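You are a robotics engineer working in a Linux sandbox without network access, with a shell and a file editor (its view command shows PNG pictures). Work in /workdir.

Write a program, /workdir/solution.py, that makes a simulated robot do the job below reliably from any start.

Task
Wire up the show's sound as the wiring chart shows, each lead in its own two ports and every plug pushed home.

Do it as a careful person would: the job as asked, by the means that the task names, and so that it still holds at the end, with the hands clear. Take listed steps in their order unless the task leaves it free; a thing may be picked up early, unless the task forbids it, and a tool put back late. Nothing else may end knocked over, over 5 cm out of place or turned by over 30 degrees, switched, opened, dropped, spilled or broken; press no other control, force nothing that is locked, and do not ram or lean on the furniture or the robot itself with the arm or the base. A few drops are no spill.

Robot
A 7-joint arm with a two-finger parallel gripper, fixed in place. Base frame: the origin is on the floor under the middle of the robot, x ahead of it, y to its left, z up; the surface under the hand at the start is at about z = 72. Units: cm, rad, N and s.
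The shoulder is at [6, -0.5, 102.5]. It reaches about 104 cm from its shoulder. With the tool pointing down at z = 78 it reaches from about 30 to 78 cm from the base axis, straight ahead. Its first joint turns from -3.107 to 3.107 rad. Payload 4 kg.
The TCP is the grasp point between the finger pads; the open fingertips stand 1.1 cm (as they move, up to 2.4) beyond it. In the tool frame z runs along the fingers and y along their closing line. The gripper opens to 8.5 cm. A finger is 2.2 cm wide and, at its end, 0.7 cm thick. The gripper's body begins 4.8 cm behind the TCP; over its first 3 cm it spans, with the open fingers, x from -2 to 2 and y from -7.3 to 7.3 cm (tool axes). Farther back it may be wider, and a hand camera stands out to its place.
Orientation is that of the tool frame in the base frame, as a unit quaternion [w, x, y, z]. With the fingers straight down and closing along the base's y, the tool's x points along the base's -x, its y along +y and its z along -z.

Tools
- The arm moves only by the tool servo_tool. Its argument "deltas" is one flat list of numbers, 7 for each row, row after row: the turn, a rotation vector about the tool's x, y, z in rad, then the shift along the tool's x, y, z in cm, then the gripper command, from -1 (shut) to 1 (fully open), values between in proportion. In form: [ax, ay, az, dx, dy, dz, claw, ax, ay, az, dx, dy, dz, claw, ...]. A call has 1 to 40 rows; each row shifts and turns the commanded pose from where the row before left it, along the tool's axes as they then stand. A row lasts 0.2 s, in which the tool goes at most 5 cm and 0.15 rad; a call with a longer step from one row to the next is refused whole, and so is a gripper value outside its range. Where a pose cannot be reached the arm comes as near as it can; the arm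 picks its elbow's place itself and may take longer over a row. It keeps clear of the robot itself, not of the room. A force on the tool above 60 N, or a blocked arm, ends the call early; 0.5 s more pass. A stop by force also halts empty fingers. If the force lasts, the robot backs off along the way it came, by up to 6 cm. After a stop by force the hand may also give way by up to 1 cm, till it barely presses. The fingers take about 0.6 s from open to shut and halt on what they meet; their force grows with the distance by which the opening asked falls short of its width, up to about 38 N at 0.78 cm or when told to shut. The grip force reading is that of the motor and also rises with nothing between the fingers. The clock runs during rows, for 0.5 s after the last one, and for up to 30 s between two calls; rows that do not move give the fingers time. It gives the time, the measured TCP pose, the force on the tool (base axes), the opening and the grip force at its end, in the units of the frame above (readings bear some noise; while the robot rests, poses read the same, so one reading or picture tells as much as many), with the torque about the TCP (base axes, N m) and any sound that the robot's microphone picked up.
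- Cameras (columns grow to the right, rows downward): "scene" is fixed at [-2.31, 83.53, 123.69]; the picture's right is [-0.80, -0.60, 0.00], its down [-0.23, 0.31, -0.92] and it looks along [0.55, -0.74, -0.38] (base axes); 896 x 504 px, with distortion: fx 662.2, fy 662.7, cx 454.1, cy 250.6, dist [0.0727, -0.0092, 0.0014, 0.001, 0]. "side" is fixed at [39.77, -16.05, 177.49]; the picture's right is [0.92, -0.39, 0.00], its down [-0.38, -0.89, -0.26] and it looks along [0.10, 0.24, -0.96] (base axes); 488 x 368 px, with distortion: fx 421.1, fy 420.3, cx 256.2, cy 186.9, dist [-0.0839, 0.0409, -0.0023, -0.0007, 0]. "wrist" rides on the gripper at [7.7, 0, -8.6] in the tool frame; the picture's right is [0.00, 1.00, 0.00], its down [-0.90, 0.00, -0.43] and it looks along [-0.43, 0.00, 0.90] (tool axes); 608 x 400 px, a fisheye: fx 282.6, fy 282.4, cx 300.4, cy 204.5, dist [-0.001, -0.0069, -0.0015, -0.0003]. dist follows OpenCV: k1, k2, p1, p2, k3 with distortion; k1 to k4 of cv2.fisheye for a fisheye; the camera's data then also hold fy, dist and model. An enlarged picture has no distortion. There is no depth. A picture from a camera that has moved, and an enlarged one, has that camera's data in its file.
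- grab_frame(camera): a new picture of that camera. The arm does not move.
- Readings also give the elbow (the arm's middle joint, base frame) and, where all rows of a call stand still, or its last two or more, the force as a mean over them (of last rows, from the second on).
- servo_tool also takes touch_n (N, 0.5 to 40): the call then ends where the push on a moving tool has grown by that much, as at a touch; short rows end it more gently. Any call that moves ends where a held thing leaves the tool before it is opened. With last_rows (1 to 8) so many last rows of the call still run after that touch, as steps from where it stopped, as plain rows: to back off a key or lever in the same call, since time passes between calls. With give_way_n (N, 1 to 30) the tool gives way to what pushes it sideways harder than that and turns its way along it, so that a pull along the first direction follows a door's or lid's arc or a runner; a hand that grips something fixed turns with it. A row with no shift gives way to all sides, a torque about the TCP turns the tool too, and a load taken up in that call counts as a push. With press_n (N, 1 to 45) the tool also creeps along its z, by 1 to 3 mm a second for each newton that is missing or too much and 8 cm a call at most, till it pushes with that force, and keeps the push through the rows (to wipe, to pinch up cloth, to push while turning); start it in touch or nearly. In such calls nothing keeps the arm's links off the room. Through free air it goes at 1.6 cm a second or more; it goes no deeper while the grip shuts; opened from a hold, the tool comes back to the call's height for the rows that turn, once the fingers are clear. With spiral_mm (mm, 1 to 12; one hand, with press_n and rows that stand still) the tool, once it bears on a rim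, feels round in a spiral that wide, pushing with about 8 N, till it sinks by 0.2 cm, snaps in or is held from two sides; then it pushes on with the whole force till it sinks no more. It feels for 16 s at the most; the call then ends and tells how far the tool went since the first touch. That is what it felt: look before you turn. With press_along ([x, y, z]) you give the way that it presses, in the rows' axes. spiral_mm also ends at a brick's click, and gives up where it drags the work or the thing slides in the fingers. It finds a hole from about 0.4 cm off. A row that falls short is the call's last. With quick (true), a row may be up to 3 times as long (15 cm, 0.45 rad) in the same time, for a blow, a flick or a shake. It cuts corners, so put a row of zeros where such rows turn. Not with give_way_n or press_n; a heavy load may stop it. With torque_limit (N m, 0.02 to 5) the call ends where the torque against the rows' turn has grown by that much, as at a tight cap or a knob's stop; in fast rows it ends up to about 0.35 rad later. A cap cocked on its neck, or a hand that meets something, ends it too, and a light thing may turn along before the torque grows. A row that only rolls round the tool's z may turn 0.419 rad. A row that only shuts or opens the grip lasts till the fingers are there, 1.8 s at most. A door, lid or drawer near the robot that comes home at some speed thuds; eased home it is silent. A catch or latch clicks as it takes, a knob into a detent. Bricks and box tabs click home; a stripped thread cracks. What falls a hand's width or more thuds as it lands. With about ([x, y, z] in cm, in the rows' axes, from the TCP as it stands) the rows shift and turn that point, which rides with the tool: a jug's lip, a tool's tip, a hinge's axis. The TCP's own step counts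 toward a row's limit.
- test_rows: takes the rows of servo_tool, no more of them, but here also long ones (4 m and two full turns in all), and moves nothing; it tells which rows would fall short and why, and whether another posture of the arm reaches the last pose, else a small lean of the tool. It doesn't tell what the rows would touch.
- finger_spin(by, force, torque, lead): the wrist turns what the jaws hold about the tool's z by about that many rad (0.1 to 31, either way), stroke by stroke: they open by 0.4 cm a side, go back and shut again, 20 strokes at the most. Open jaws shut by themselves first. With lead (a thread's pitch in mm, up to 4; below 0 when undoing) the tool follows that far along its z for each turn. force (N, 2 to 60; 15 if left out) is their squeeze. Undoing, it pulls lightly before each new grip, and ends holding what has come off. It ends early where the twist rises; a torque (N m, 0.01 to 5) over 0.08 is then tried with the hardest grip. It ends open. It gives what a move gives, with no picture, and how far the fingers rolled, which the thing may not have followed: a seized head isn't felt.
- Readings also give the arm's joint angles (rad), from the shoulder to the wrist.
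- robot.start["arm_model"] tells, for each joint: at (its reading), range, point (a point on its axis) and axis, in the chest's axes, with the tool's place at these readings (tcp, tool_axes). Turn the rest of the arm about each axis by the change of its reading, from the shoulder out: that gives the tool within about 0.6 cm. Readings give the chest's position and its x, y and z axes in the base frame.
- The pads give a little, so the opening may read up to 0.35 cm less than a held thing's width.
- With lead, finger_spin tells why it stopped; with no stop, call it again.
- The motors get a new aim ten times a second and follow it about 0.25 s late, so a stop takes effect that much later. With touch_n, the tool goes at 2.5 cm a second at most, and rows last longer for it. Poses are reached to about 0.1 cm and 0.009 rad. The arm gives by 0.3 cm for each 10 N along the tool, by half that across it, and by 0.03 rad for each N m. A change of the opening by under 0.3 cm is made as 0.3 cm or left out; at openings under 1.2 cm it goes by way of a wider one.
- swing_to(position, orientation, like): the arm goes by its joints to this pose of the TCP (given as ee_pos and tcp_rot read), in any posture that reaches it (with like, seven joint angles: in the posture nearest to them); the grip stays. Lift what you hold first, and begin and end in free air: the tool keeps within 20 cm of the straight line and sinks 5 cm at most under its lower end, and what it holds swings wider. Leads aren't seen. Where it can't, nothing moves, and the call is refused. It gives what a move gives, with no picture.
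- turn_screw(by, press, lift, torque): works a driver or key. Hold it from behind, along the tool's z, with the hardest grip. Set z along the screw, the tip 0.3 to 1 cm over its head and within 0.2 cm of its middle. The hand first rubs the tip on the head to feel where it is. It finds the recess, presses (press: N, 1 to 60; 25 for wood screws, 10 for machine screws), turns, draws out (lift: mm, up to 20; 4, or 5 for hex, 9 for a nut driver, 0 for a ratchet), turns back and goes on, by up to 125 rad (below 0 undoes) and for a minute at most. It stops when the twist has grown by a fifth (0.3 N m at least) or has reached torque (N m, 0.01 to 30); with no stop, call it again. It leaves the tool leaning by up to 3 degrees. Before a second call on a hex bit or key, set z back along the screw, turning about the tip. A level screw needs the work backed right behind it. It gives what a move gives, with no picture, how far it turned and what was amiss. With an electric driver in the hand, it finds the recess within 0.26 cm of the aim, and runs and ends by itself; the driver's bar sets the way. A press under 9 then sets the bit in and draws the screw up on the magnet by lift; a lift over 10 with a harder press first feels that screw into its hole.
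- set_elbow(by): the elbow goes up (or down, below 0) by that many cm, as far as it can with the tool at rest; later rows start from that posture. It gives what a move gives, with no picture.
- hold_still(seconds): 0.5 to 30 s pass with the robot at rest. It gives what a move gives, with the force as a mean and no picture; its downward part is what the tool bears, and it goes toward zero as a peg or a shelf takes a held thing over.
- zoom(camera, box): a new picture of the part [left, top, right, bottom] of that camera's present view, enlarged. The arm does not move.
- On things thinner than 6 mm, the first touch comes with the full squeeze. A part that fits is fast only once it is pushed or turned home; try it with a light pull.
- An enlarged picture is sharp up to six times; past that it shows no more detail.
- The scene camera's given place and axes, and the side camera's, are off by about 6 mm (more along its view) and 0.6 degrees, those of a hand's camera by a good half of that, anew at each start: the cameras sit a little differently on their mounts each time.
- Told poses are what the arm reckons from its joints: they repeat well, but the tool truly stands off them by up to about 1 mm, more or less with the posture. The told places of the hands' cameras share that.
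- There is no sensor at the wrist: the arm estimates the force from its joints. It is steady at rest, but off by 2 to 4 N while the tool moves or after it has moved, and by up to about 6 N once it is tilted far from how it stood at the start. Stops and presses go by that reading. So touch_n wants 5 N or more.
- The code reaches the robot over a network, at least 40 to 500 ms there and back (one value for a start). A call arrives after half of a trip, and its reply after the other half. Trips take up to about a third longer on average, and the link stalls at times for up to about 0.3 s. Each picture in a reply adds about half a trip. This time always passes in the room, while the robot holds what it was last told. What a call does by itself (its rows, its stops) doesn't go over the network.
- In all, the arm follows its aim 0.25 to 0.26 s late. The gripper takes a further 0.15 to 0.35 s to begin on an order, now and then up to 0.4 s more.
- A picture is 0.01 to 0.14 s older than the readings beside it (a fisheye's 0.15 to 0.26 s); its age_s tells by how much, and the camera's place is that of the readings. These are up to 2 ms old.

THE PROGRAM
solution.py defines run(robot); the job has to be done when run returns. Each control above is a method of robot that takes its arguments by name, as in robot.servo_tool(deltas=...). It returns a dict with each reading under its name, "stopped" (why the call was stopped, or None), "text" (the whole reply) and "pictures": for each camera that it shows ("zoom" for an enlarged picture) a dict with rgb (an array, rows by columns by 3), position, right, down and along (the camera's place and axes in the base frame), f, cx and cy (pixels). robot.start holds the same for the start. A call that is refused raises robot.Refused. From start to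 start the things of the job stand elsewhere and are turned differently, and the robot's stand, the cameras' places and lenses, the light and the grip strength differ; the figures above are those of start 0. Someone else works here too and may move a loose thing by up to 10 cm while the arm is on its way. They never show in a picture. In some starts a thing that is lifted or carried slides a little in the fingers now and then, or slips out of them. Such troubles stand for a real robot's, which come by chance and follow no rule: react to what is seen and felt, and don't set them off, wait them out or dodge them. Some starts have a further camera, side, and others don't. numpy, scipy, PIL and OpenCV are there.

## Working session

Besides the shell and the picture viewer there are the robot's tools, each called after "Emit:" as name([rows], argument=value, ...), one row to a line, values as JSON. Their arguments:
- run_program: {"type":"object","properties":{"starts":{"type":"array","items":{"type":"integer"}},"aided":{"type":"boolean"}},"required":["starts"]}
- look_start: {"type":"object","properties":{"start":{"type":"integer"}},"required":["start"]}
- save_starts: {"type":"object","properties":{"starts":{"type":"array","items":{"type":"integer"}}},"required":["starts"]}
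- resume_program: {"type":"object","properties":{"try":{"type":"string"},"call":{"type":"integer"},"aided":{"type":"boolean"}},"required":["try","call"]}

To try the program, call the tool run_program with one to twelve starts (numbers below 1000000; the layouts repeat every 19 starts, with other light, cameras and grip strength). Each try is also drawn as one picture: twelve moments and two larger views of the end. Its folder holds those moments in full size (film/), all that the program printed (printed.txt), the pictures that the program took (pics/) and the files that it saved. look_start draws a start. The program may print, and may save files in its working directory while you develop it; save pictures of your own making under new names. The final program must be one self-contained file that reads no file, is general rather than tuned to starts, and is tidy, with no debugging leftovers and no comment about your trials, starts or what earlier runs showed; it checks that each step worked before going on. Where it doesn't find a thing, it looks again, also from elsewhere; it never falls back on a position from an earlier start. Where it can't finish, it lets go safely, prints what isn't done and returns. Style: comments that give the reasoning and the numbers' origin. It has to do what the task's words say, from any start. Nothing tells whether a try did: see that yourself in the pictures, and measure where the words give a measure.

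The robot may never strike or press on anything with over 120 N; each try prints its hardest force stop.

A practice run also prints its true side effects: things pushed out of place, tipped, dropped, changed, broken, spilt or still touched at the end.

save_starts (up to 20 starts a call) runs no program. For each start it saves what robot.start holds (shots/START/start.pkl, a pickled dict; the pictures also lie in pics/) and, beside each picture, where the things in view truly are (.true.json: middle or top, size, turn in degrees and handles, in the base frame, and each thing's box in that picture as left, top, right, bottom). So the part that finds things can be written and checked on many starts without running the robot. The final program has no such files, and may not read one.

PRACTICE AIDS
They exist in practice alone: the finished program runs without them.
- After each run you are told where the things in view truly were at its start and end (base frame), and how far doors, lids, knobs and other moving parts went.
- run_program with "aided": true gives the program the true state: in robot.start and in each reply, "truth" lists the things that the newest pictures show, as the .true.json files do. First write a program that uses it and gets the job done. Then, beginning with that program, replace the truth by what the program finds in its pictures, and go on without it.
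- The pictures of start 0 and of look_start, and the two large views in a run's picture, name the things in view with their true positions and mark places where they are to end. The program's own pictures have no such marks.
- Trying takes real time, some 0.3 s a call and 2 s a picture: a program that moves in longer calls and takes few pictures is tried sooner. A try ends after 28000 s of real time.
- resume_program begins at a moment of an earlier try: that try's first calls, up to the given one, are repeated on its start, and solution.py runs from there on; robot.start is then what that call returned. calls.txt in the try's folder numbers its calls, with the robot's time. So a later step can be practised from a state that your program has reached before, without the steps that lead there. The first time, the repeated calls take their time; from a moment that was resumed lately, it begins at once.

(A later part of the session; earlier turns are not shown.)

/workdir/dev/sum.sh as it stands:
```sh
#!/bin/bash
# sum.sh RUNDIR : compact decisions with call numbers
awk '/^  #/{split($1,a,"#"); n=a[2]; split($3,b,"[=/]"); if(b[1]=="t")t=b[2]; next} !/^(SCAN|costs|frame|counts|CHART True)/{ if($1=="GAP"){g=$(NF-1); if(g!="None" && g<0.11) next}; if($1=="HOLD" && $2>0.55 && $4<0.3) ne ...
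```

Emit:
run_program(starts=[502,501])

```text
start 502: the program ran to its end; ended at 1022 s after 739 calls; force stops 0; side effects: none; picture: runs/070_start502/film.png
truly, at the start (base frame, cm): red lead middle [44.0, 62.0, 72.4]; red plug middle [38.7, 47.4, 72.6], turned -162.0 degrees; red plug middle [43.8, 47.1, 72.6], turned -87.0 degrees; blue lead middle [28.0, 60.9, 72.2]; blue plug middle [31.1, 46.0, 72.6], turned -161.0 degrees; blue plug middle [34.7, 47.3, 72.6], turned -161.0 degrees; yellow lead middle [42.5, 49.4, 72.3]; yellow plug middle [48.2, 35.3, 72.6], turned 33.0 degrees; yellow plug middle [51.4, 37.2, 72.6], turned 50.0 degrees; white lead middle [28.5, 12.7, 72.3]; white plug middle [30.4, 28.4, 72.7], turned 102.0 degrees; white plug middle [33.7, 27.7, 72.7], turned -8.0 degrees; green lead middle [45.5, -1.2, 72.3]; green plug middle [46.4, 14.7, 72.7], turned 145.0 degrees; green plug middle [50.1, 14.1, 72.7], turned 1.0 degrees; orange lead middle [36.7, 10.8, 72.3]
truly, at the end (base frame, cm): red lead middle [41.1, 51.1, 74.2]; red plug middle [52.3, 65.5, 76.0], turned -90.0 degrees; red plug middle [52.3, 36.9, 76.0], turned -91.0 degrees; blue lead middle [40.3, 45.2, 74.0]; blue plug middle [52.3, 57.5, 76.0], turned -92.0 degrees; blue plug middle [52.3, 32.5, 76.0], turned 91.0 degrees; yellow lead middle [38.2, 44.2, 73.6]; yellow plug middle [52.3, 49.5, 76.0], turned 98.0 degrees; yellow plug middle [52.3, 41.3, 76.0], turned 108.0 degrees; white lead middle [39.1, 17.5, 73.9]; white plug middle [53.1, 9.2, 76.0], turned -88.0 degrees; white plug middle [53.1, 26.5, 76.0], turned 90.0 degrees; green lead middle [39.1, 13.5, 73.8]; green plug middle [53.1, 4.4, 76.0], turned -83.0 degrees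; green plug middle [53.1, 22.1, 76.0], turned 89.0 degrees; orange lead middle [40.2, 5.6, 73.7]
A step did not work: there is no plug in HOST OUT.
A step did not work: something is caught between a finger and the barrel.
All six leads are plugged in as the chart shows.

start 501: the program ran to its end; ended at 1202 s after 670 calls; force stops 0; side effects: none; picture: runs/070_start501/film.png
truly, at the start (base frame, cm): red lead middle [64.3, -28.2, 72.3]; red plug middle [49.1, -28.2, 72.6], turned -38.0 degrees; red plug middle [49.6, -32.0, 72.6], turned 75.0 degrees; blue lead middle [77.1, -16.4, 71.8]; blue plug middle [62.8, -21.2, 72.6], turned 117.0 degrees; blue plug middle [64.5, -24.6, 72.6], turned 117.0 degrees; yellow lead middle [71.9, -34.4, 72.3]; yellow plug middle [56.8, -36.1, 72.6], turned -68.0 degrees; yellow plug middle [57.7, -39.8, 72.6], turned 69.0 degrees; white lead middle [21.7, -21.5, 72.5]; white plug middle [37.4, -18.2, 72.7], turned -82.0 degrees; white plug middle [37.4, -21.7, 72.7], turned -85.0 degrees; green lead middle [15.1, -41.1, 72.3]; green plug middle [29.9, -37.8, 72.7], turned 102.0 degrees; green plug middle [31.2, -41.4, 72.7], turned -66.0 degrees; orange lead middle [24.9, -25.0, 72.4]
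truly, at the end (base frame, cm): red lead middle [66.3, -31.4, 74.0]; red plug middle [80.5, -42.3, 76.0], turned 180.0 degrees; red plug middle [51.9, -42.3, 76.0], turned 1.0 degrees; blue lead middle [60.2, -30.4, 74.0]; blue plug middle [72.5, -42.3, 76.0], turned 180.0 degrees; blue plug middle [47.5, -42.3, 76.0], turned -180.0 degrees; yellow lead middle [56.0, -29.6, 73.5]; yellow plug middle [64.5, -42.3, 76.0], turned 4.0 degrees; yellow plug middle [56.3, -42.3, 76.0], turned 96.0 degrees; white lead middle [32.7, -28.0, 73.8]; white plug middle [41.5, -43.1, 76.0], turned 173.0 degrees; white plug middle [24.2, -43.1, 76.0], turned -1.0 degrees; green lead middle [28.2, -29.2, 73.6]; green plug middle [19.4, -43.1, 76.0], turned -175.0 degrees; green plug middle [37.1, -43.1, 76.0], turned -178.0 degrees; orange lead middle [20.5, -30.2, 73.6]
A step did not work: no blue plug is seen.
All six leads are plugged in as the chart shows.
```

```bash
cd /workdir; for s in 502 501; do echo == $s; dev/sum.sh runs/070_start$s 170 | grep -v -E "GLARE|FEEL" ; done
```

```text
== 502
#65 t77 GRASP red HOST OUT [-14.6 18.3] [-14.5 18.8 0.4] [-103.9 13 6] 2.2 cost 1.8
#79 t104 NOSNAP [-0.4 0.3 0.1]
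#84 t109 GAP HOST OUT None 0.2711294
#87 t111 GAP HOST OUT None 0.3511147
#90 t113 GAP HOST OUT None 0.319121
#90 t113 TROUBLE there is no plug in HOST OUT
#113 t144 GRASP red HOST OUT [-2.6 34.2] [-3.0 34.1 0.3] [16.5 17 0] 2.2 cost 0.3
#125 t161 HOLD 0.529332 change 0.4 tilt 20.6 [1.7 0 0.7]
#155 t202 GRASP orange SPEAKER IN [-11.7 -4.2] [-12.0 -4.6 0.3] [58.1 17 0] 2.4 cost 0.0
#193 t251 GRASP blue GUEST OUT [-22.3 16.9] [-22.5 17.4 0.3] [-70.9 17 0] 2.2 cost 0.2
#229 t299 GRASP green RECORDER B [-7.2 -15.5] [-7.3 -16 0.3] [80.1 17 0] 2.4 cost 0.0
#269 t355 SHIFT cord green [-3.6 -16.3] 76.5 at [-4.7 -20.0 0.2] [5.0 0 0] behind 3.9 cost 0.8 by [-4 0] 0.0
#299 t404 GRASP yellow STOVE OUT [-5.3 6.2] [-5.6 6.6 0.3] [-62.1 17 0] 2.2 cost 0.0
#335 t454 SHIFT cord yellow [-1.9 8.0] -60.9 at [-4.0 11.3 0.2] [-11.9 0 0] behind 3.9 cost 1.0 by [-7 -3] 0.0
#362 t499 GRASP white RECORDER A [-23.1 -1.8] [-23.1 -2.3 0.4] [84 17 3] 2.4 cost 0.2
#407 t567 GRASP green MIXER B [-8.8 -16.1] [-8.7 -16.6 0.2] [102.3 13 0] 2.4 cost 0.8
#445 t619 GRASP yellow MIXER IN 1 [-10.3 5.6] [-10.3 6.1 0.3] [-85.4 17 0] 2.2 cost 0.1
#479 t665 GRASP red MIXER IN 2 [-13.2 24.1] [-13.3 24.6 0.4] [-81.0 13 6] 2.2 cost 1.5
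#489 t680 TROUBLE something is caught between a finger and the barrel
#501 t696 SHIFT barrel red [-13.5 24.0] -82.9 at [-13.5 24.0 0.3] [96.4 0 -16] behind 0.0 cost 1.5 by [0 -9] 15.0
#527 t740 SHIFT cord red [-13.5 15.1] -70.1 at [-14.8 18.8 0.2] [154.8 0 0] behind 3.9 cost 1.4 by [1 7] 0.0
#549 t785 GRASP red MIXER IN 2 [-12.6 22.0] [-12.7 22.5 0.3] [-71.7 17 0] 2.2 cost 0.5
#581 t828 GRASP blue MIXER IN 3 [-13.0 8.3] [-13.0 8.8 0.3] [-92.4 17 0] 2.2 cost 0.3
#613 t874 SHIFT barrel orange [-14.1 -16.3] 66.1 at [-14.2 -16.6 -0.0] [67.7 0 0] behind 0.0 cost 0.6 by [6 3] 0.0
#638 t916 GRASP orange MIXER MON [-8.3 -13.7] [-8.5 -14.1 0.3] [65.2 17 0] 2.4 cost 0.0
#671 t961 GRASP white MIXER A [-19.2 -3.0] [-19.0 -3.5 0.3] [115.7 17 0] 2.4 cost 0.0
== 501
#58 t82 GRASP red HOST OUT [-15.3 5.0] [-15.3 5.5 0.3] [-83.1 17 0] 2.2 cost 0.3
#73 t116 NOSNAP [0.9 0.3 -0.8]
#78 t122 GAP HOST OUT 0.4 0.761484
#84 t137 AGAIN HOST OUT 0.4 0 True [-8 -5 4]
#103 t164 GRASP orange SPEAKER IN [-15.1 -4.9] [-15.3 -5.3 0.3] [71.9 17 0] 2.4 cost 0.0
#137 t224 GRASP blue GUEST OUT [-22.3 18.6] [-22.5 19.0 0.3] [-63.0 17 0] 2.2 cost 0.2
#169 t282 SHIFT barrel green [-5.2 -15.3] 109.5 at [-5.2 -15.4 0.1] [109.4 0 -8] behind 0.0 cost 0.8 by [-3 2] 0.0
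#195 t332 GRASP green RECORDER B [-8.1 -13.5] [-7.9 -14.0 0.3] [110.1 17 0] 2.4 cost 0.0
#223 t380 SHIFT cord green [-1.8 -14.4] 90.4 at [-2.5 -18.2 0.2] [-4.5 0 0] behind 3.9 cost 1.2 by [-6 0] 0.0
#246 t428 GRASP white RECORDER A [-22 -12.9] [-21.9 -13.4 0.4] [102.6 17 3] 2.4 cost 0.2
#279 t484 GRASP yellow STOVE OUT [-7.5 12.6] [-7.6 13.1 0.3] [-76.2 17 0] 2.2 cost 0.3
#311 t540 SHIFT barrel yellow [-3.7 13.5] -75.6 at [-3.6 13.4 0.3] [103.4 0 -16] behind 0.0 cost 1.6 by [-4 -1] 15.0
#342 t600 GRASP yellow MIXER IN 1 [-7.7 12.3] [-7.8 12.8 0.3] [-67.6 17 0] 2.2 cost 0.1
#371 t649 TROUBLE no blue plug is seen
#396 t696 GRASP green MIXER B [-7.9 -14.4] [-7.9 -14.9 0.3] [92.6 17 0] 2.4 cost 0.0
#436 t773 GRASP orange MIXER MON [-14.3 -14.8] [-14.4 -15.3 0.3] [85.3 17 0] 2.4 cost 0.0
#445 t789 BACKOUT [-0.1 -2.1]
#477 t849 SHIFT barrel red [-15.7 24.6] -87.8 at [-15.7 24.5 0.4] [91.0 7 12] behind 0.0 cost 2.1 by [2 -14] 30.0
#505 t912 SHIFT cord red [-13.7 12.0] -78.2 at [-14.6 15.8 0.2] [103.7 0 0] behind 3.9 cost 1.7 by [1 6] 0.0
#536 t983 GRASP red MIXER IN 2 [-12.6 17.7] [-12.7 18.2 0.3] [-78.6 13 3] 2.2 cost 0.6
#574 t1054 GRASP blue MIXER IN 3 [-15.8 12.2] [-15.8 12.7 0.3] [-89.3 17 0] 2.2 cost 0.5
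#612 t1123 GRASP white MIXER A [-25.0 -7.7] [-25.0 -8.2 0.4] [94.2 17 3] 2.4 cost 0.2
```

```bash
cd /workdir; cp dev/final_v4.py solution.py; awk '/GRASP red HOST/{n++} n==1' runs/070_start502/debug.txt | sed -n 1,32p | cut -c1-420; grep -E "^HOLD|spiral_mm" runs/070_start502/debug.txt | sed -E 's/o=.*\{/{/' | cut -c1-330
```

```text
GRASP red HOST OUT [-14.65  18.34] [-14.52  18.82   0.47] [-103.92   13.      6.  ] 2.2 cost 1.83
  #67 servo t=80/70 [-15.28  19.07   7.52] [-104.   13.    6.] F[1. 0. 1.] o=2.16 q=[ 1.3  1.   0.5  1.  -0.3  1.4 -2.7]  
  #68 servo t=83/72 [-14.7   18.94   2.16] [-104.   13.    6.] F[1. 0. 2.] o=2.16 q=[ 1.3  1.1  0.5  1.  -0.3  1.3 -2.7] {'touch_n': 12} 
  #69 servo t=85/74 [-14.56  18.86   0.55] [-104.   13.    6.] F[0. 0. 2.] o=2.16 q=[ 1.3  1.1  0.5  1.  -0.3  1.2 -2.7] {'touch_n': 12} 
  #70 servo t=86/75 [-14.55  18.86   0.56] [-104.   13.    6.] F[1. 0. 2.] o=1.88 q=[ 1.3  1.1  0.5  1.  -0.3  1.2 -2.7]  
  #71 servo t=87/76 [-14.55  18.86   0.56] [-104.   13.    6.] F[1. 0. 2.] o=1.56 q=[ 1.3  1.1  0.5  1.  -0.3  1.2 -2.7]  
  #72 servo t=89/77 [-14.55  18.86   0.56] [-104.   13.    6.] F[1. 0. 2.] o=1.27 q=[ 1.3  1.1  0.5  1.  -0.3  1.2 -2.7]  
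  #73 servo t=90/80 [-14.55  18.86   0.56] [-104.   13.    6.] F[1. 0. 2.] o=1.27 q=[ 1.3  1.1  0.5  1.  -0.3  1.2 -2.7]  
FEEL 1.3 1.27 0.0
  #74 servo t=91/81 [-14.55  18.86   0.55] [-104.   13.    6.] F[1. 0. 2.] o=1.15 q=[ 1.3  1.1  0.5  1.  -0.3  1.2 -2.7]  
  #76 servo t=97/92 [-4.87 36.06  3.98] [-0. 13. 20.] F[1. 0. 0.] o=1.15 q=[ 1.   1.1 -0.   1.   0.1  0.6 -1.1]  
  #77 zoom
HOLD 0.62804186 change 0.28 tilt 14.73 [1.86 0.   0.62]
  #78 servo t=98/97 [-3.72 36.03  4.17] [-0. 14. 20.] F[-1.  1. -1.] o=1.15 q=[ 1.   1.1 -0.   1.   0.1  0.6 -1.1]  
  #79 servo t=104/109 [-2.37 36.3   4.29] [-0. 14. 20.] F[-7. -0.  0.] o=0.00 q=[ 1.   1.1 -0.   0.9  0.1  0.7 -1.1] {'press_n': 32, 'spiral_mm': 3} the tool went since the first touch: [0.88, 0.19, 0.22] | stopped in row 3: the held thing left the tool; the commanded pose is now the measured one
NOSNAP [-0.41  0.36  0.19]
  #80 servo t=105/110 [-2.36 36.31  4.29] [-0. 15. 20.] F[ 1. -0. -0.] o=2.59 q=[ 1.   1.1 -0.   0.9  0.1  0.7 -1.1]  
  #81 servo t=107/111 [-4.67 33.97 10.71] [-0. 15. 20.] F[0. 0. 0.] o=2.59 q=[ 1.   0.9 -0.   1.1  0.1  0.7 -1.1]  
  #83 servo t=109/112 [-8.91 33.98 14.59] [30. 20.  0.] F[ 1.  0. -1.] o=2.59 q=[ 1.1  0.9 -0.   0.9  0.3  1.  -0.7]  
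  #84 zoom
GAP HOST OUT None 0.29711294
  #86 servo t=111/114 [-11.6   27.26  15.38] [15. 10.  0.] F[ 1.  0. -0.] o=2.59 q=[ 1.1  0.9 -0.   1.   0.2  1.2 -0.9]  
  #87 zoom
GAP HOST OUT None 0.30511147
  #89 servo t=113/117 [-16.4   38.41  15.73] [15. 10. 15.] F[ 1. -0. -0.] o=2.59 q=[ 1.1  0.9 -0.1  0.9  0.1  1.  -0.9]  
  #90 zoom
GAP HOST OUT None 0.3219121
TROUBLE there is no plug in HOST OUT
  #92 servo t=116/119 [-26.55  36.2   24.93] [ 0. 20. 15.] F[ 0.  0. -0.] o=2.59 q=[ 1.5  0.7  0.2  1.1  0.2  1.  -1.5]  
  #93 zoom
GLARE [-14.5  33. ] [87.]
  #95 servo t=118/122 [-26.58  10.77  24.52] [-0. 20.  0.] F[ 1.  0. -0.] o=2.59 q=[ 1.5  0.3  0.2  1.7  0.3  1.  -1.5]  
HOLD 0.62804186 change 0.28 tilt 14.73 [1.86 0.   0.62]
  #79 servo t=104/109 [-2.37 36.3   4.29] [-0. 14. 20.] F[-7. -0.  0.] {'press_n': 32, 'spiral_mm': 3} the tool went since the first touch: [0.88, 0.19, 0.22] | stopped in row 3: the held thing left the tool; the commanded pose is now the measured one
HOLD 0.5829332 change 0.49 tilt 20.68 [1.73 0.   0.73]
HOLD 0.6044404 change 0.05 tilt 20.93 [1.73 0.   0.77]
  #129 servo t=171/183 [-1.02 36.16  3.5 ] [-0. 10. 12.] F[-17.  -1.   1.] {'press_n': 32, 'spiral_mm': 3} the tool went since the first touch: [2.58, 0.11, -0.32] | heard: snap | stopped in row 3: it sank and bears again, or is held from two sides; the commanded pose is now the measured one
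HOLD 0.781886 change 0.24 tilt 17.09 [1.81 0.   0.39]
  #169 servo t=227/254 [ -1.74 -35.48   3.62] [-0.  6.  0.] F[-12.   0.   1.] {'press_n': 32, 'spiral_mm': 3} the tool went since the first touch: [2.43, -0.03, -0.08] | heard: snap | stopped in row 3: it sank and bears again, or is held from two sides; the commanded pose is now the measured one
HOLD 0.5914946 change 0.23 tilt 17.0 [2.   0.   0.46]
  #207 servo t=276/312 [-1.78 28.12  3.5 ] [-0.  6.  2.] F[-13.  -1.   1.] {'press_n': 32, 'spiral_mm': 3} the tool went since the first touch: [1.6, 0.1, -0.03] | heard: snap | stopped in row 3: it sank and bears again, or is held from two sides; the commanded pose is now the measured one
HOLD 0.6523079 change 0.2 tilt 17.05 [1.69 0.   0.28]
  #243 servo t=324/375 [ -1.52 -24.98   3.7 ] [-0.  7. -1.] F[-11.  -1.   2.] {'press_n': 32, 'spiral_mm': 3} the tool went since the first touch: [2.46, 0.0, 0.05] | heard: snap | stopped in row 3: it sank and bears again, or is held from two sides; the commanded pose is now the measured one
HOLD 0.6297332 change 0.27 tilt 17.07 [1.96 0.   0.54]
  #313 servo t=428/500 [-1.53 20.07  3.37] [ 0.  7. -3.] F[-12.  -1.   1.] {'press_n': 32, 'spiral_mm': 3} the tool went since the first touch: [1.47, 0.11, -0.28] | heard: snap | stopped in row 3: it sank and bears again, or is held from two sides; the commanded pose is now the measured one
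HOLD 0.735325 change 0.21 tilt 16.83 [1.76 0.   0.45]
  #376 servo t=524/614 [ -1.69 -20.18   3.7 ] [ 0.  6. -0.] F[-11.   0.   1.] {'press_n': 32, 'spiral_mm': 3} the tool went since the first touch: [2.42, -0.04, -0.1] | heard: snap | stopped in row 3: it sank and bears again, or is held from two sides; the commanded pose is now the measured one
HOLD 0.67521673 change 0.2 tilt 13.11 [1.67 0.   0.06]
  #421 servo t=593/703 [-1.5  -7.26  3.5 ] [-0.  3. -2.] F[-13.  -0.   1.] {'press_n': 32, 'spiral_mm': 3} the tool went since the first touch: [2.4, 0.08, 0.0] | heard: snap | stopped in row 3: it sank and bears again, or is held from two sides; the commanded pose is now the measured one
HOLD 0.6829893 change 0.16 tilt 17.25 [1.76 0.   0.54]
  #459 servo t=643/780 [-1.29 11.9   3.42] [ 0.  7. -3.] F[-13.  -0.   1.] {'press_n': 32, 'spiral_mm': 3} the tool went since the first touch: [1.77, 0.01, -0.43] | heard: snap | stopped in row 3: it sank and bears again, or is held from two sides; the commanded pose is now the measured one
HOLD 0.6561629 change 0.26 tilt 17.41 [1.86 0.   0.58]
  #563 servo t=808/1054 [-1.44  7.5   3.62] [ 0.  7. -2.] F[-16.  -0.   2.] {'press_n': 32, 'spiral_mm': 3} the tool went since the first touch: [2.28, 0.01, -0.33] | heard: snap | stopped in row 3: it sank and bears again, or is held from two sides; the commanded pose is now the measured one
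HOLD 0.6635236 change 0.25 tilt 17.33 [1.83 0.   0.6 ]
  #596 servo t=855/1130 [-1.45  3.1   3.57] [-0.  7. -2.] F[-14.   1.   2.] {'press_n': 32, 'spiral_mm': 3} the tool went since the first touch: [1.77, 0.07, -0.23] | heard: snap | stopped in row 3: it sank and bears again, or is held from two sides; the commanded pose is now the measured one
HOLD 0.7419878 change 0.16 tilt 17.03 [1.8  0.   0.37]
  #652 servo t=939/1254 [ -1.62 -11.69   3.68] [-0.  6. -1.] F[-11.   0.   1.] {'press_n': 32, 'spiral_mm': 3} the tool went since the first touch: [2.45, 0.06, -0.02] | heard: snap | stopped in row 3: it sank and bears again, or is held from two sides; the commanded pose is now the measured one
HOLD 0.68892026 change 0.19 tilt 16.69 [1.84 0.   0.35]
  #685 servo t=988/1336 [-1.7  -2.89  3.6 ] [ 0.  7. -2.] F[-10.   0.   0.] {'press_n': 32, 'spiral_mm': 3} the tool went since the first touch: [2.43, 0.06, -0.09] | heard: snap | stopped in row 3: it sank and bears again, or is held from two sides; the commanded pose is now the measured one
```

```bash
cd /workdir; cmp solution.py dev/final_v4.py && echo "solution.py is the clean v4"; grep -n "class Hold" -A42 dev/src/e_plan.py; grep -n "def hold" -A14 dev/src/e_plan.py; ls -d runs/*/log.pkl | wc -l; ls -d runs/*/log.pkl | tail -30 | xargs -n1 dirname | xargs -n1 basename | tr '\n' ' '
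```

```text
solution.py is the clean v4
82:class Hold:
83-    """Where a plug sits in the hand: the middle of its barrel's front, from the fingertips
84-    in tool axes, and the hand's tilt at which the plug is level.  The pads see to the rest."""
85-
86-    def __init__(self, front, tilt):
87-        self.front, self.tilt = np.array([front[0], 0, front[2]]), tilt
88-
89-    def at(self, ahead):
90-        return self.front + np.multiply.outer(ahead, [np.cos(self.tilt), 0, np.sin(self.tilt)])
91-
92-    def pose(self, front, roll):
93-        """The hand's pose that has the barrel's front there, pointing into the boxes."""
94-        pose = np.array([0, 0, 0, 0, self.tilt, roll])
95-        return shifted(pose, front - tool_axes(pose) @ self.front)
96-
97-
98-class Grasp:
99-    """A pose for the fingers to come down in, and their opening on the way.
100-
101-    kind is "plug" (to plug it in), "barrel" or "cord" (to shift it by that part, to the pose
102-    goal) or "edge" (to haul it up); behind is how far along the lead it is from the barrel's
103-    middle.
104-    """
105-
106-    def __init__(self, kind, plug, pose, opening, cost, behind):
107-        self.kind, self.plug, self.pose = kind, plug, pose
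108-        self.opening, self.cost, self.behind = opening, cost, behind
109-        self.goal = None
110-
111-    def above(self, height):
112-        """On the way in: straight above, but for the hand's roll."""
113-        yaw, _, roll = self.pose[3:]
114-        return shifted(self.pose, height * ((0, 0, 1) - np.tan(roll) * heading(yaw + np.pi / 2)))
115-
116-    def hold(self):
117-        front = self.plug.at(BARREL / 2) - self.pose[:3]
118-        return Hold(front @ tool_axes(self.pose), self.pose[4])
119-
120-
121-def across(points, yaws, tilts, rolls, floor, opening):
122-    """Poses that straddle a round thing, at points on its axis, with the lowest corner of
123-    the fingers at the height floor; and how long a line the pads then touch on it."""
124-    lowest = (PAD * np.abs(np.sin(tilts)) * np.cos(rolls)
116:    def hold(self):
117-        front = self.plug.at(BARREL / 2) - self.pose[:3]
118-        return Hold(front @ tool_axes(self.pose), self.pose[4])
119-
120-
121-def across(points, yaws, tilts, rolls, floor, opening):
122-    """Poses that straddle a round thing, at points on its axis, with the lowest corner of
123-    the fingers at the height floor; and how long a line the pads then touch on it."""
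124-    lowest = (PAD * np.abs(np.sin(tilts)) * np.cos(rolls)
125-              + (opening / 2 + FINGER) * np.abs(np.sin(rolls)))
126-    past = (points[:, 2] - floor - lowest) / np.cos(rolls)
127-    tips = points + (past * np.sin(rolls))[:, None] * heading(yaws + np.pi / 2)
128-    tips[:, 2] = floor + lowest
129-    touch = PAD + np.clip(past / np.maximum(np.abs(np.tan(tilts)), 0.1), -PAD, PAD)
130-    return np.column_stack([tips, yaws, tilts, rolls]), touch
158
053_start230 053_start231 053_start232 053_start233 053_start234 053_start235 053_start236 053_start237 053_start240 054_start137 055_start212 058_start316 058_start319 059_start319 060_start316 062_start400 062_start403 062_start406 064_start401 064_start404 064_start417 065_start417 066_start417 067_start417 068_start213 068_start404 068_start417 068_start52 070_start501 070_start502 
```

```bash
cd /workdir && cmp solution.py dev/final_v4.py && echo same && wc -l solution.py && ls runs | tail -25
```

```text
same
2039 solution.py
063_start416
063_start417
063_start418
064_start401
064_start404
064_start417
065_start417
066_start417
067_start417
068_start213
068_start404
068_start417
068_start52
069_start500
069_start501
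069_start502
069_start503
069_start504
069_start505
069_start506
069_start507
069_start508
069_start509
070_start501
070_start502
```

Emit:
run_program(starts=[510,511,512,513,514,515,516,517,518,519])

```text
start 510: the program ran to its end; ended at 1062 s after 672 calls; force stops 0; side effects: none; picture: runs/071_start510/film.png
truly, at the start (base frame, cm): red lead middle [72.4, 8.2, 72.3]; red plug middle [57.9, 4.2, 72.6], turned -53.0 degrees; red plug middle [59.4, 0.6, 72.6], turned -35.0 degrees; blue lead middle [64.0, 18.6, 72.3]; blue plug middle [51.9, 9.5, 72.6], turned 125.0 degrees; blue plug middle [54.5, 6.8, 72.6], turned 87.0 degrees; yellow lead middle [75.7, 10.9, 72.5]; yellow plug middle [65.2, -0.3, 72.6], turned 167.0 degrees; yellow plug middle [68.7, -2.3, 72.6], turned 140.0 degrees; white lead middle [32.5, -6.2, 72.2]; white plug middle [44.6, 4.1, 72.7], turned -56.0 degrees; white plug middle [46.7, 0.9, 72.7], turned -56.0 degrees; green lead middle [37.5, -31.4, 72.3]; green plug middle [46.6, -19.0, 72.7], turned -23.0 degrees; green plug middle [49.8, -21.1, 72.7], turned -30.0 degrees; orange lead middle [42.2, -23.0, 72.3]
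truly, at the end (base frame, cm): red lead middle [76.4, 9.1, 73.8]; red plug middle [86.8, 12.9, 76.0], turned -135.0 degrees; red plug middle [66.6, -7.4, 76.0], turned -135.0 degrees; blue lead middle [64.0, 6.9, 73.8]; blue plug middle [81.2, 7.2, 76.0], turned -136.0 degrees; blue plug middle [63.5, -10.5, 76.0], turned 45.0 degrees; yellow lead middle [62.4, 8.7, 73.9]; yellow plug middle [75.5, 1.6, 76.0], turned -136.0 degrees; yellow plug middle [69.7, -4.2, 76.0], turned -136.0 degrees; white lead middle [43.7, -11.6, 73.7]; white plug middle [47.6, -27.5, 76.0], turned -135.0 degrees; white plug middle [59.8, -15.3, 76.0], turned -164.0 degrees; green lead middle [40.2, -17.3, 73.8]; green plug middle [44.2, -30.9, 76.0], turned -134.0 degrees; green plug middle [56.7, -18.4, 76.0], turned -134.0 degrees; orange lead middle [36.1, -21.0, 74.3]
A step did not work: a finger came down on something.
All six leads are plugged in as the chart shows.

start 511: the program ran to its end; ended at 777 s after 544 calls; force stops 0; side effects: none; picture: runs/071_start511/film.png
truly, at the start (base frame, cm): red lead middle [50.8, 29.0, 72.3]; red plug middle [47.7, 14.2, 72.6], turned 138.0 degrees; red plug middle [51.5, 13.9, 72.6], turned 156.0 degrees; blue lead middle [42.9, 37.1, 72.3]; blue plug middle [39.9, 22.2, 72.6], turned 167.0 degrees; blue plug middle [43.7, 21.9, 72.6], turned 129.0 degrees; yellow lead middle [61.3, 34.6, 72.3]; yellow plug middle [57.5, 21.3, 72.6], turned -26.0 degrees; yellow plug middle [60.8, 19.3, 72.6], turned 142.0 degrees; white lead middle [40.4, -18.9, 72.3]; white plug middle [38.0, -3.2, 72.7], turned 161.0 degrees; white plug middle [41.8, -3.0, 72.7], turned 76.0 degrees; green lead middle [55.1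, -15.4, 72.3]; green plug middle [58.2, 0.2, 72.7], turned 145.0 degrees; green plug middle [61.8, -1.0, 72.7], turned -12.0 degrees; orange lead middle [44.5, -10.7, 72.4]
truly, at the end (base frame, cm): red lead middle [51.3, 30.9, 74.5]; red plug middle [62.3, 45.5, 76.0], turned 97.0 degrees; red plug middle [62.3, 16.9, 76.0], turned -90.0 degrees; blue lead middle [50.0, 25.5, 74.0]; blue plug middle [62.3, 37.5, 76.0], turned 108.0 degrees; blue plug middle [62.3, 12.5, 76.0], turned 94.0 degrees; yellow lead middle [48.2, 25.6, 73.9]; yellow plug middle [62.3, 29.5, 76.0], turned -95.0 degrees; yellow plug middle [62.3, 21.3, 76.0], turned 155.0 degrees; white lead middle [48.8, -3.3, 73.8]; white plug middle [63.1, -10.8, 76.0], turned 86.0 degrees; white plug middle [63.1, 6.5, 76.0], turned -89.0 degrees; green lead middle [50.4, -5.1, 73.8]; green plug middle [63.1, -15.6, 76.0], turned 87.0 degrees; green plug middle [63.1, 2.1, 76.0], turned 89.0 degrees; orange lead middle [50.0, -14.4, 74.0]
All six leads are plugged in as the chart shows.

start 512: the program ran to its end; ended at 995 s after 647 calls; force stops 0; side effects: none; picture: runs/071_start512/film.png
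truly, at the start (base frame, cm): red lead middle [75.6, -32.5, 72.3]; red plug middle [61.3, -27.5, 72.6], turned 18.0 degrees; red plug middle [60.5, -31.2, 72.6], turned 60.0 degrees; blue lead middle [61.1, -22.3, 72.3]; blue plug middle [46.9, -27.6, 72.6], turned 108.0 degrees; blue plug middle [48.7, -30.9, 72.6], turned 64.0 degrees; yellow lead middle [73.0, -40.3, 72.3]; yellow plug middle [58.9, -36.2, 72.6], turned -105.0 degrees; yellow plug middle [57.7, -39.8, 72.6], turned 60.0 degrees; white lead middle [29.1, -20.2, 72.3]; white plug middle [44.9, -18.4, 72.7], turned 73.0 degrees; white plug middle [44.9, -22.2, 72.7], turned -84.0 degrees; green lead middle [20.6, -39.3, 72.3]; green plug middle [36.5, -38.8, 72.7], turned 68.0 degrees; green plug middle [36.2, -42.6, 72.7], turned -89.0 degrees; orange lead middle [19.9, -28.3, 72.3]
truly, at the end (base frame, cm): red lead middle [65.9, -31.1, 73.7]; red plug middle [80.5, -42.3, 76.0], turned 180.0 degrees; red plug middle [51.9, -42.3, 76.0], turned -176.0 degrees; blue lead middle [60.0, -31.4, 73.8]; blue plug middle [72.5, -42.3, 76.0], turned 178.0 degrees; blue plug middle [47.5, -42.3, 76.0], turned 23.0 degrees; yellow lead middle [60.5, -28.0, 74.0]; yellow plug middle [64.5, -42.3, 76.0], turned 3.0 degrees; yellow plug middle [56.3, -42.3, 76.0], turned 175.0 degrees; white lead middle [31.7, -30.7, 74.0]; white plug middle [24.2, -43.1, 76.0], turned -160.0 degrees; white plug middle [41.5, -43.1, 76.0], turned -1.0 degrees; green lead middle [28.7, -29.2, 73.6]; green plug middle [19.4, -43.1, 76.0], turned -1.0 degrees; green plug middle [37.1, -43.1, 76.0], turned -8.0 degrees; orange lead middle [20.5, -30.1, 74.0]
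A step did not work: the fingers are 0.00 cm apart, not 1.20.
All six leads are plugged in as the chart shows.

start 513: the program ran to its end; ended at 761 s after 566 calls; force stops 0; side effects: none; picture: runs/071_start513/film.png
truly, at the start (base frame, cm): red lead middle [52.7, 39.7, 72.3]; red plug middle [48.4, 24.9, 72.6], turned 58.0 degrees; red plug middle [51.7, 25.0, 72.6], turned 168.0 degrees; blue lead middle [41.6, 34.3, 72.3]; blue plug middle [39.7, 19.3, 72.6], turned 171.0 degrees; blue plug middle [43.5, 19.2, 72.6], turned 133.0 degrees; yellow lead middle [57.7, 33.3, 72.4]; yellow plug middle [57.9, 18.3, 72.6], turned -177.0 degrees; yellow plug middle [61.4, 18.7, 72.6], turned -165.0 degrees; white lead middle [38.4, -9.6, 72.3]; white plug middle [39.9, 6.6, 72.7], turned -7.0 degrees; white plug middle [43.5, 5.2, 72.7], turned 30.0 degrees; green lead middle [59.2, -16.8, 72.3]; green plug middle [58.2, -1.0, 72.7], turned 160.0 degrees; green plug middle [62.0, -1.2, 72.7], turned 3.0 degrees; orange lead middle [45.3, -11.7, 72.3]
truly, at the end (base frame, cm): red lead middle [50.6, 30.7, 74.8]; red plug middle [62.3, 45.5, 76.0], turned 94.0 degrees; red plug middle [62.3, 16.9, 76.0], turned 96.0 degrees; blue lead middle [49.9, 25.7, 73.9]; blue plug middle [62.3, 37.5, 76.0], turned 124.0 degrees; blue plug middle [62.3, 12.5, 76.0], turned 92.0 degrees; yellow lead middle [48.5, 26.8, 74.0]; yellow plug middle [62.3, 29.5, 76.0], turned -122.0 degrees; yellow plug middle [62.3, 21.3, 76.0], turned -91.0 degrees; white lead middle [49.1, -2.4, 73.8]; white plug middle [63.1, -10.8, 76.0], turned -81.0 degrees; white plug middle [63.1, 6.5, 76.0], turned 90.0 degrees; green lead middle [49.1, -6.5,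 73.7]; green plug middle [63.1, -15.6, 76.0], turned 89.0 degrees; green plug middle [63.1, 2.1, 76.0], turned 82.0 degrees; orange lead middle [50.1, -14.4, 74.1]
All six leads are plugged in as the chart shows.

start 514: the program ran to its end; ended at 846 s after 583 calls; force stops 0; side effects: none; picture: runs/071_start514/film.png
truly, at the start (base frame, cm): red lead middle [45.2, 68.8, 72.5]; red plug middle [37.6, 55.4, 72.6], turned -108.0 degrees; red plug middle [39.4, 55.7, 72.6], turned -140.0 degrees; blue lead middle [28.6, 58.6, 72.2]; blue plug middle [34.4, 44.7, 72.6], turned -150.0 degrees; blue plug middle [37.7, 46.6, 72.6], turned -150.0 degrees; yellow lead middle [42.7, 60.3, 72.3]; yellow plug middle [47.4, 45.9, 72.6], turned 30.0 degrees; yellow plug middle [50.7, 47.4, 72.6], turned 179.0 degrees; white lead middle [34.5, 18.8, 72.3]; white plug middle [29.9, 34.0, 72.7], turned 173.0 degrees; white plug middle [33.6, 34.6, 72.7], turned 16.0 degrees; green lead middle [45.7, 12.6, 72.4]; green plug middle [48.5, 28.4, 72.7], turned 172.0 degrees; green plug middle [51.9, 26.8, 72.7], turned 166.0 degrees; orange lead middle [44.0, 19.0, 72.3]
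truly, at the end (base frame, cm): red lead middle [41.4, 61.0, 74.5]; red plug middle [52.3, 75.5, 76.0], turned -90.0 degrees; red plug middle [52.3, 46.9, 76.0], turned 90.0 degrees; blue lead middle [39.9, 55.2, 73.9]; blue plug middle [52.3, 67.5, 76.0], turned -90.0 degrees; blue plug middle [52.3, 42.5, 76.0], turned 97.0 degrees; yellow lead middle [39.6, 53.1, 73.7]; yellow plug middle [52.3, 59.5, 76.0], turned -95.0 degrees; yellow plug middle [52.3, 51.3, 76.0], turned 102.0 degrees; white lead middle [39.0, 27.8, 73.8]; white plug middle [53.1, 19.2, 76.0], turned 85.0 degrees; white plug middle [53.1, 36.5, 76.0], turned 94.0 degrees; green lead middle [44.2, 18.0, 73.8]; green plug middle [53.1, 14.4, 76.0], turned 89.0 degrees; green plug middle [53.1, 32.1, 76.0], turned 85.0 degrees; orange lead middle [44.1, 13.8, 74.1]
All six leads are plugged in as the chart shows.

start 515: the program ran to its end; ended at 1113 s after 610 calls; force stops 0; side effects: none; picture: runs/071_start515/film.png
truly, at the start (base frame, cm): red lead middle [63.2, -41.0, 72.3]; red plug middle [48.5, -37.2, 72.6], turned 45.0 degrees; red plug middle [48.1, -41.0, 72.6], turned 64.0 degrees; blue lead middle [58.8, -28.2, 72.3]; blue plug middle [43.7, -29.6, 72.6], turned 100.0 degrees; blue plug middle [44.5, -33.3, 72.6], turned 101.0 degrees; yellow lead middle [65.9, -50.4, 72.3]; yellow plug middle [51.8, -46.4, 72.6], turned -105.0 degrees; yellow plug middle [50.6, -49.9, 72.6], turned 59.0 degrees; white lead middle [12.5, -25.8, 71.4]; white plug middle [28.1, -29.0, 72.7], turned -111.0 degrees; white plug middle [26.7, -32.6, 72.7], turned -111.0 degrees; green lead middle [24.3, -50.5, 72.3]; green plug middle [38.5, -47.4, 72.7], turned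 110.0 degrees; green plug middle [40.2, -50.8, 72.7], turned -60.0 degrees; orange lead middle [10.3, -46.0, 72.3]
truly, at the end (base frame, cm): red lead middle [61.3, -41.1, 74.2]; red plug middle [75.5, -52.3, 76.0], turned 180.0 degrees; red plug middle [46.9, -52.3, 76.0], turned 179.0 degrees; blue lead middle [55.1, -40.3, 74.0]; blue plug middle [67.5, -52.3, 76.0], turned 179.0 degrees; blue plug middle [42.5, -52.3, 76.0], turned 0.0 degrees; yellow lead middle [59.6, -39.6, 73.4]; yellow plug middle [59.5, -52.3, 76.0], turned 4.0 degrees; yellow plug middle [51.3, -52.3, 76.0], turned 172.0 degrees; white lead middle [27.5, -39.2, 73.6]; white plug middle [19.2, -53.1, 76.0], turned -180.0 degrees; white plug middle [36.5, -53.1, 76.0], turned -180.0 degrees; green lead middle [19.9, -41.5, 74.0]; green plug middle [14.4, -53.1, 76.0], turned -1.0 degrees; green plug middle [32.1, -53.1, 76.0], turned -171.0 degrees; orange lead middle [16.0, -39.8, 74.1]
All six leads are plugged in as the chart shows.

start 516: the program ran to its end; ended at 1101 s after 665 calls; force stops 0; side effects: none; picture: runs/071_start516/film.png
truly, at the start (base frame, cm): red lead middle [65.5, -29.2, 72.4]; red plug middle [50.5, -26.7, 72.6], turned 96.0 degrees; red plug middle [51.2, -31.9, 72.6], turned -80.0 degrees; blue lead middle [60.5, -27.1, 72.4]; blue plug middle [46.9, -20.3, 72.6], turned -116.0 degrees; blue plug middle [46.1, -23.8, 72.6], turned -110.0 degrees; yellow lead middle [67.8, -40.9, 72.3]; yellow plug middle [53.6, -37.8, 72.6], turned -104.0 degrees; yellow plug middle [52.4, -41.4, 72.6], turned 61.0 degrees; white lead middle [7.0, -19.9, 72.4]; white plug middle [23.3, -19.6, 72.7], turned -164.0 degrees; white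 plug middle [22.2, -23.0, 72.7], turned 113.0 degrees; green lead middle [18.3, -38.1, 72.3]; green plug middle [34.2, -37.9, 72.7], turned 67.0 degrees; green plug middle [33.8, -41.7, 72.7], turned -90.0 degrees; orange lead middle [17.3, -20.8, 72.3]
truly, at the end (base frame, cm): red lead middle [61.1, -31.4, 74.5]; red plug middle [46.9, -42.3, 76.0], turned -13.0 degrees; red plug middle [75.5, -42.3, 76.0], turned 0.0 degrees; blue lead middle [55.0, -30.3, 74.2]; blue plug middle [67.5, -42.3, 76.0], turned 2.0 degrees; blue plug middle [42.5, -42.3, 76.0], turned 3.0 degrees; yellow lead middle [56.6, -28.4, 73.5]; yellow plug middle [59.5, -42.3, 76.0], turned 23.0 degrees; yellow plug middle [51.3, -42.3, 76.0], turned 28.0 degrees; white lead middle [24.6, -30.6, 75.2]; white plug middle [19.2, -43.1, 76.0], turned -179.0 degrees; white plug middle [36.5, -43.1, 76.0], turned 7.0 degrees; green lead middle [26.3, -35.5, 74.9]; green plug middle [14.4, -43.1, 76.0], turned -179.0 degrees; green plug middle [32.1, -43.1, 76.0], turned -168.0 degrees; orange lead middle [17.1, -30.7, 74.6]
A step did not work: something is caught between a finger and the barrel.
All six leads are plugged in as the chart shows.

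start 517: the program ran to its end; ended at 879 s after 601 calls; force stops 0; side effects: none; picture: runs/071_start517/film.png
truly, at the start (base frame, cm): red lead middle [53.0, -37.8, 72.4]; red plug middle [38.8, -34.0, 72.6], turned -51.0 degrees; red plug middle [37.9, -37.7, 72.6], turned 72.0 degrees; blue lead middle [60.3, -21.2, 72.3]; blue plug middle [45.5, -24.4, 72.6], turned 101.0 degrees; blue plug middle [46.8, -28.0, 72.6], turned 63.0 degrees; yellow lead middle [66.2, -32.8, 72.3]; yellow plug middle [51.2, -34.9, 72.6], turned -74.0 degrees; yellow plug middle [52.2, -38.5, 72.6], turned 62.0 degrees; white lead middle [19.3, -24.0, 72.3]; white plug middle [34.2, -20.0, 72.7], turned 99.0 degrees; white plug middle [35.3, -23.6, 72.7], turned -69.0 degrees; green lead middle [10.7, -38.4, 72.4]; green plug middle [26.6, -38.5, 72.7], turned 91.0 degrees; green plug middle [26.0, -41.9, 72.7], turned 84.0 degrees; orange lead middle [7.1, -35.9, 72.7]
truly, at the end (base frame, cm): red lead middle [65.5, -38.2, 74.3]; red plug middle [75.5, -42.3, 76.0], turned 180.0 degrees; red plug middle [46.9, -42.3, 76.0], turned 0.0 degrees; blue lead middle [55.1, -30.4, 73.8]; blue plug middle [67.5, -42.3, 76.0], turned 179.0 degrees; blue plug middle [42.5, -42.3, 76.0], turned -4.0 degrees; yellow lead middle [54.9, -27.5, 74.0]; yellow plug middle [51.3, -42.3, 76.0], turned 0.0 degrees; yellow plug middle [59.5, -42.3, 76.0], turned 11.0 degrees; white lead middle [27.7, -29.1, 73.8]; white plug middle [19.2, -43.1, 76.0], turned -21.0 degrees; white plug middle [36.5, -43.1, 76.0], turned 17.0 degrees; green lead middle [19.0, -33.5, 73.6]; green plug middle [14.4, -43.1, 76.0], turned -1.0 degrees; green plug middle [32.1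, -43.1, 76.0], turned -1.0 degrees; orange lead middle [13.7, -35.4, 74.1]
A step did not work: seen from close by, the plug can't be taken.
All six leads are plugged in as the chart shows.

start 518: the program ran to its end; ended at 769 s after 514 calls; force stops 0; side effects: none; picture: runs/071_start518/film.png
truly, at the start (base frame, cm): red lead middle [20.7, 48.4, 72.3]; red plug middle [32.6, 38.2, 72.6], turned 56.0 degrees; red plug middle [33.4, 41.5, 72.6], turned 66.0 degrees; blue lead middle [28.1, 38.2, 72.3]; blue plug middle [37.3, 30.4, 72.6], turned -174.0 degrees; blue plug middle [41.0, 31.3, 72.6], turned 177.0 degrees; yellow lead middle [34.9, 46.6, 72.3]; yellow plug middle [45.3, 35.9, 72.6], turned 71.0 degrees; yellow plug middle [47.7, 38.3, 72.6], turned -136.0 degrees; white lead middle [47.2, 7.4, 72.3]; white plug middle [36.3, 19.0, 72.7], turned -158.0 degrees; white plug middle [39.3, 21.2, 72.7], turned 43.0 degrees; green lead middle [65.1, 20.3, 72.3]; green plug middle [52.0, 28.5, 72.7], turned -127.0 degrees; green plug middle [53.8, 31.8, 72.7], turned 64.0 degrees; orange lead middle [61.8, 11.4, 72.3]
truly, at the end (base frame, cm): red lead middle [26.9, 42.8, 74.1]; red plug middle [46.2, 41.9, 76.0], turned 135.0 degrees; red plug middle [26.0, 62.1, 76.0], turned 136.0 degrees; blue lead middle [32.0, 39.4, 74.0]; blue plug middle [31.7, 56.4, 76.0], turned -71.0 degrees; blue plug middle [49.3, 38.8, 76.0], turned 135.0 degrees; yellow lead middle [32.6, 37.9, 73.7]; yellow plug middle [37.3, 50.8, 76.0], turned 137.0 degrees; yellow plug middle [43.1, 45.0, 76.0], turned 138.0 degrees; white lead middle [51.1, 18.3, 73.7]; white plug middle [66.4, 22.9, 76.0], turned 3.0 degrees; white plug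 middle [54.2, 35.1, 76.0], turned 135.0 degrees; green lead middle [53.3, 16.2, 74.0]; green plug middle [69.8, 19.5, 76.0], turned 134.0 degrees; green plug middle [57.3, 32.0, 76.0], turned -44.0 degrees; orange lead middle [59.5, 11.2, 74.2]
All six leads are plugged in as the chart shows.

start 519: the program ran to its end; ended at 1035 s after 642 calls; force stops 0; side effects: none; picture: runs/071_start519/film.png
truly, at the start (base frame, cm): red lead middle [58.6, -34.6, 72.3]; red plug middle [43.6, -35.4, 72.6], turned -81.0 degrees; red plug middle [44.1, -39.2, 72.6], turned -81.0 degrees; blue lead middle [73.5, -24.2, 72.3]; blue plug middle [59.1, -19.4, 72.6], turned 69.0 degrees; blue plug middle [58.4, -23.1, 72.6], turned 31.0 degrees; yellow lead middle [70.7, -34.0, 72.3]; yellow plug middle [55.6, -35.3, 72.6], turned -70.0 degrees; yellow plug middle [56.4, -39.0, 72.6], turned 65.0 degrees; white lead middle [11.8, -30.7, 72.5]; white plug middle [24.6, -21.3, 72.7], turned -67.0 degrees; white plug middle [27.1, -25.5, 72.7], turned -62.0 degrees; green lead middle [13.5, -38.6, 72.3]; green plug middle [29.3, -36.8, 72.7], turned 63.0 degrees; green plug middle [29.3, -40.5, 72.7], turned -78.0 degrees; orange lead middle [23.0, -29.4, 72.3]
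truly, at the end (base frame, cm): red lead middle [66.3, -32.0, 74.1]; red plug middle [80.5, -42.3, 76.0], turned 180.0 degrees; red plug middle [51.9, -42.3, 76.0], turned 179.0 degrees; blue lead middle [60.2, -30.1, 73.8]; blue plug middle [72.5, -42.3, 76.0], turned 180.0 degrees; blue plug middle [47.5, -42.3, 76.0], turned 1.0 degrees; yellow lead middle [59.5, -29.1, 73.8]; yellow plug middle [64.5, -42.3, 76.0], turned 174.0 degrees; yellow plug middle [56.3, -42.3, 76.0], turned 4.0 degrees; white lead middle [29.9, -29.2, 73.9]; white plug middle [24.2, -43.1, 76.0], turned -179.0 degrees; white plug middle [41.5, -43.1, 76.0], turned 3.0 degrees; green lead middle [28.6, -29.7, 73.5]; green plug middle [19.4, -43.1, 76.0], turned -169.0 degrees; green plug middle [37.1, -43.1, 76.0], turned -1.0 degrees; orange lead middle [21.7, -30.6, 74.0]
A step did not work: a finger came down on something.
A step did not work: the arm was stopped on its way.
All six leads are plugged in as the chart shows.
```

```bash
cd /workdir && cmp solution.py dev/final_v4.py && echo same && python3 dev/noses.py dev/chk/n2.png $(cd runs; ls -d 071_*) && python3 -c "
from PIL import Image
print(Image.open('dev/chk/n2.png').size)"; for d in runs/071_*; do echo == $d; cat $d/printed.txt; done
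```

```text
same
071_start512 re-push at port 5
(1632, 1000)
== runs/071_start510
A step did not work: a finger came down on something.
All six leads are plugged in as the chart shows.
== runs/071_start511
All six leads are plugged in as the chart shows.
== runs/071_start512
A step did not work: the fingers are 0.00 cm apart, not 1.20.
All six leads are plugged in as the chart shows.
== runs/071_start513
All six leads are plugged in as the chart shows.
== runs/071_start514
All six leads are plugged in as the chart shows.
== runs/071_start515
All six leads are plugged in as the chart shows.
== runs/071_start516
A step did not work: something is caught between a finger and the barrel.
All six leads are plugged in as the chart shows.
== runs/071_start517
A step did not work: seen from close by, the plug can't be taken.
All six leads are plugged in as the chart shows.
== runs/071_start518
All six leads are plugged in as the chart shows.
== runs/071_start519
A step did not work: a finger came down on something.
A step did not work: the arm was stopped on its way.
All six leads are plugged in as the chart shows.
```

```bash
cd /workdir && cat dev/noses.py; ls runs/071_start519 runs/071_start512
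```

```text
"""noses.py out run... : the noses in the last seat picture of each port, for each run"""
import sys,glob,cv2,json,numpy as np
rows=[]
for r in sys.argv[2:]:
    fs=sorted(glob.glob(f'runs/{r}/pics/*_zoom.png'),key=lambda f:int(f.split('/')[-1].split('_')[0]))[::-1]
    picks=[]
    for f in fs:
        j=json.load(open(f.replace('.png','.json')))
        if picks and np.linalg.norm(np.array(j['position'])-picks[-1][1]['position'])<1.5: print(r,'re-push at port',13-len(picks)); continue
        picks.append((f,j))
        if len(picks)==12:break
    picks=picks[::-1]
    y=np.array(picks[4][1]['position'])-picks[8][1]['position'];y[2]=0;y/=np.linalg.norm(y);x=np.cross(y,[0,0,1])
    mid=np.array(picks[6][1]['position'])+6*x-[0,0,24]
    row=[]
    for (f,j),yy in zip(picks,(36,28,20,11.8,7.4,3,-3,-7.4,-11.8,-20.3,-25.1,-35.7)):
        d=mid+(yy+3)*y-np.array(j['position']);d=np.array([j['right'],j['down'],j['along']])@d
        c=d[:2]/d[2]*j['f']+[j['cx'],j['cy']];s=j['f']/d[2]
        im=cv2.getRectSubPix(cv2.imread(f),(int(2.3*s),int(1.7*s)),(float(c[0]),float(c[1])+0.15*s))
        row.append(cv2.resize(im,(136,100),interpolation=cv2.INTER_AREA))
    row=np.hstack(row);cv2.putText(row,r[-3:],(2,96),0,0.5,(0,255,255),1,cv2.LINE_AA)
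    rows.append(row)
cv2.imwrite(sys.argv[1],np.vstack(rows))
runs/071_start512:
calls.txt
film
film.png
pics
printed.txt
solution.py

runs/071_start519:
calls.txt
film
film.png
pics
printed.txt
solution.py
```

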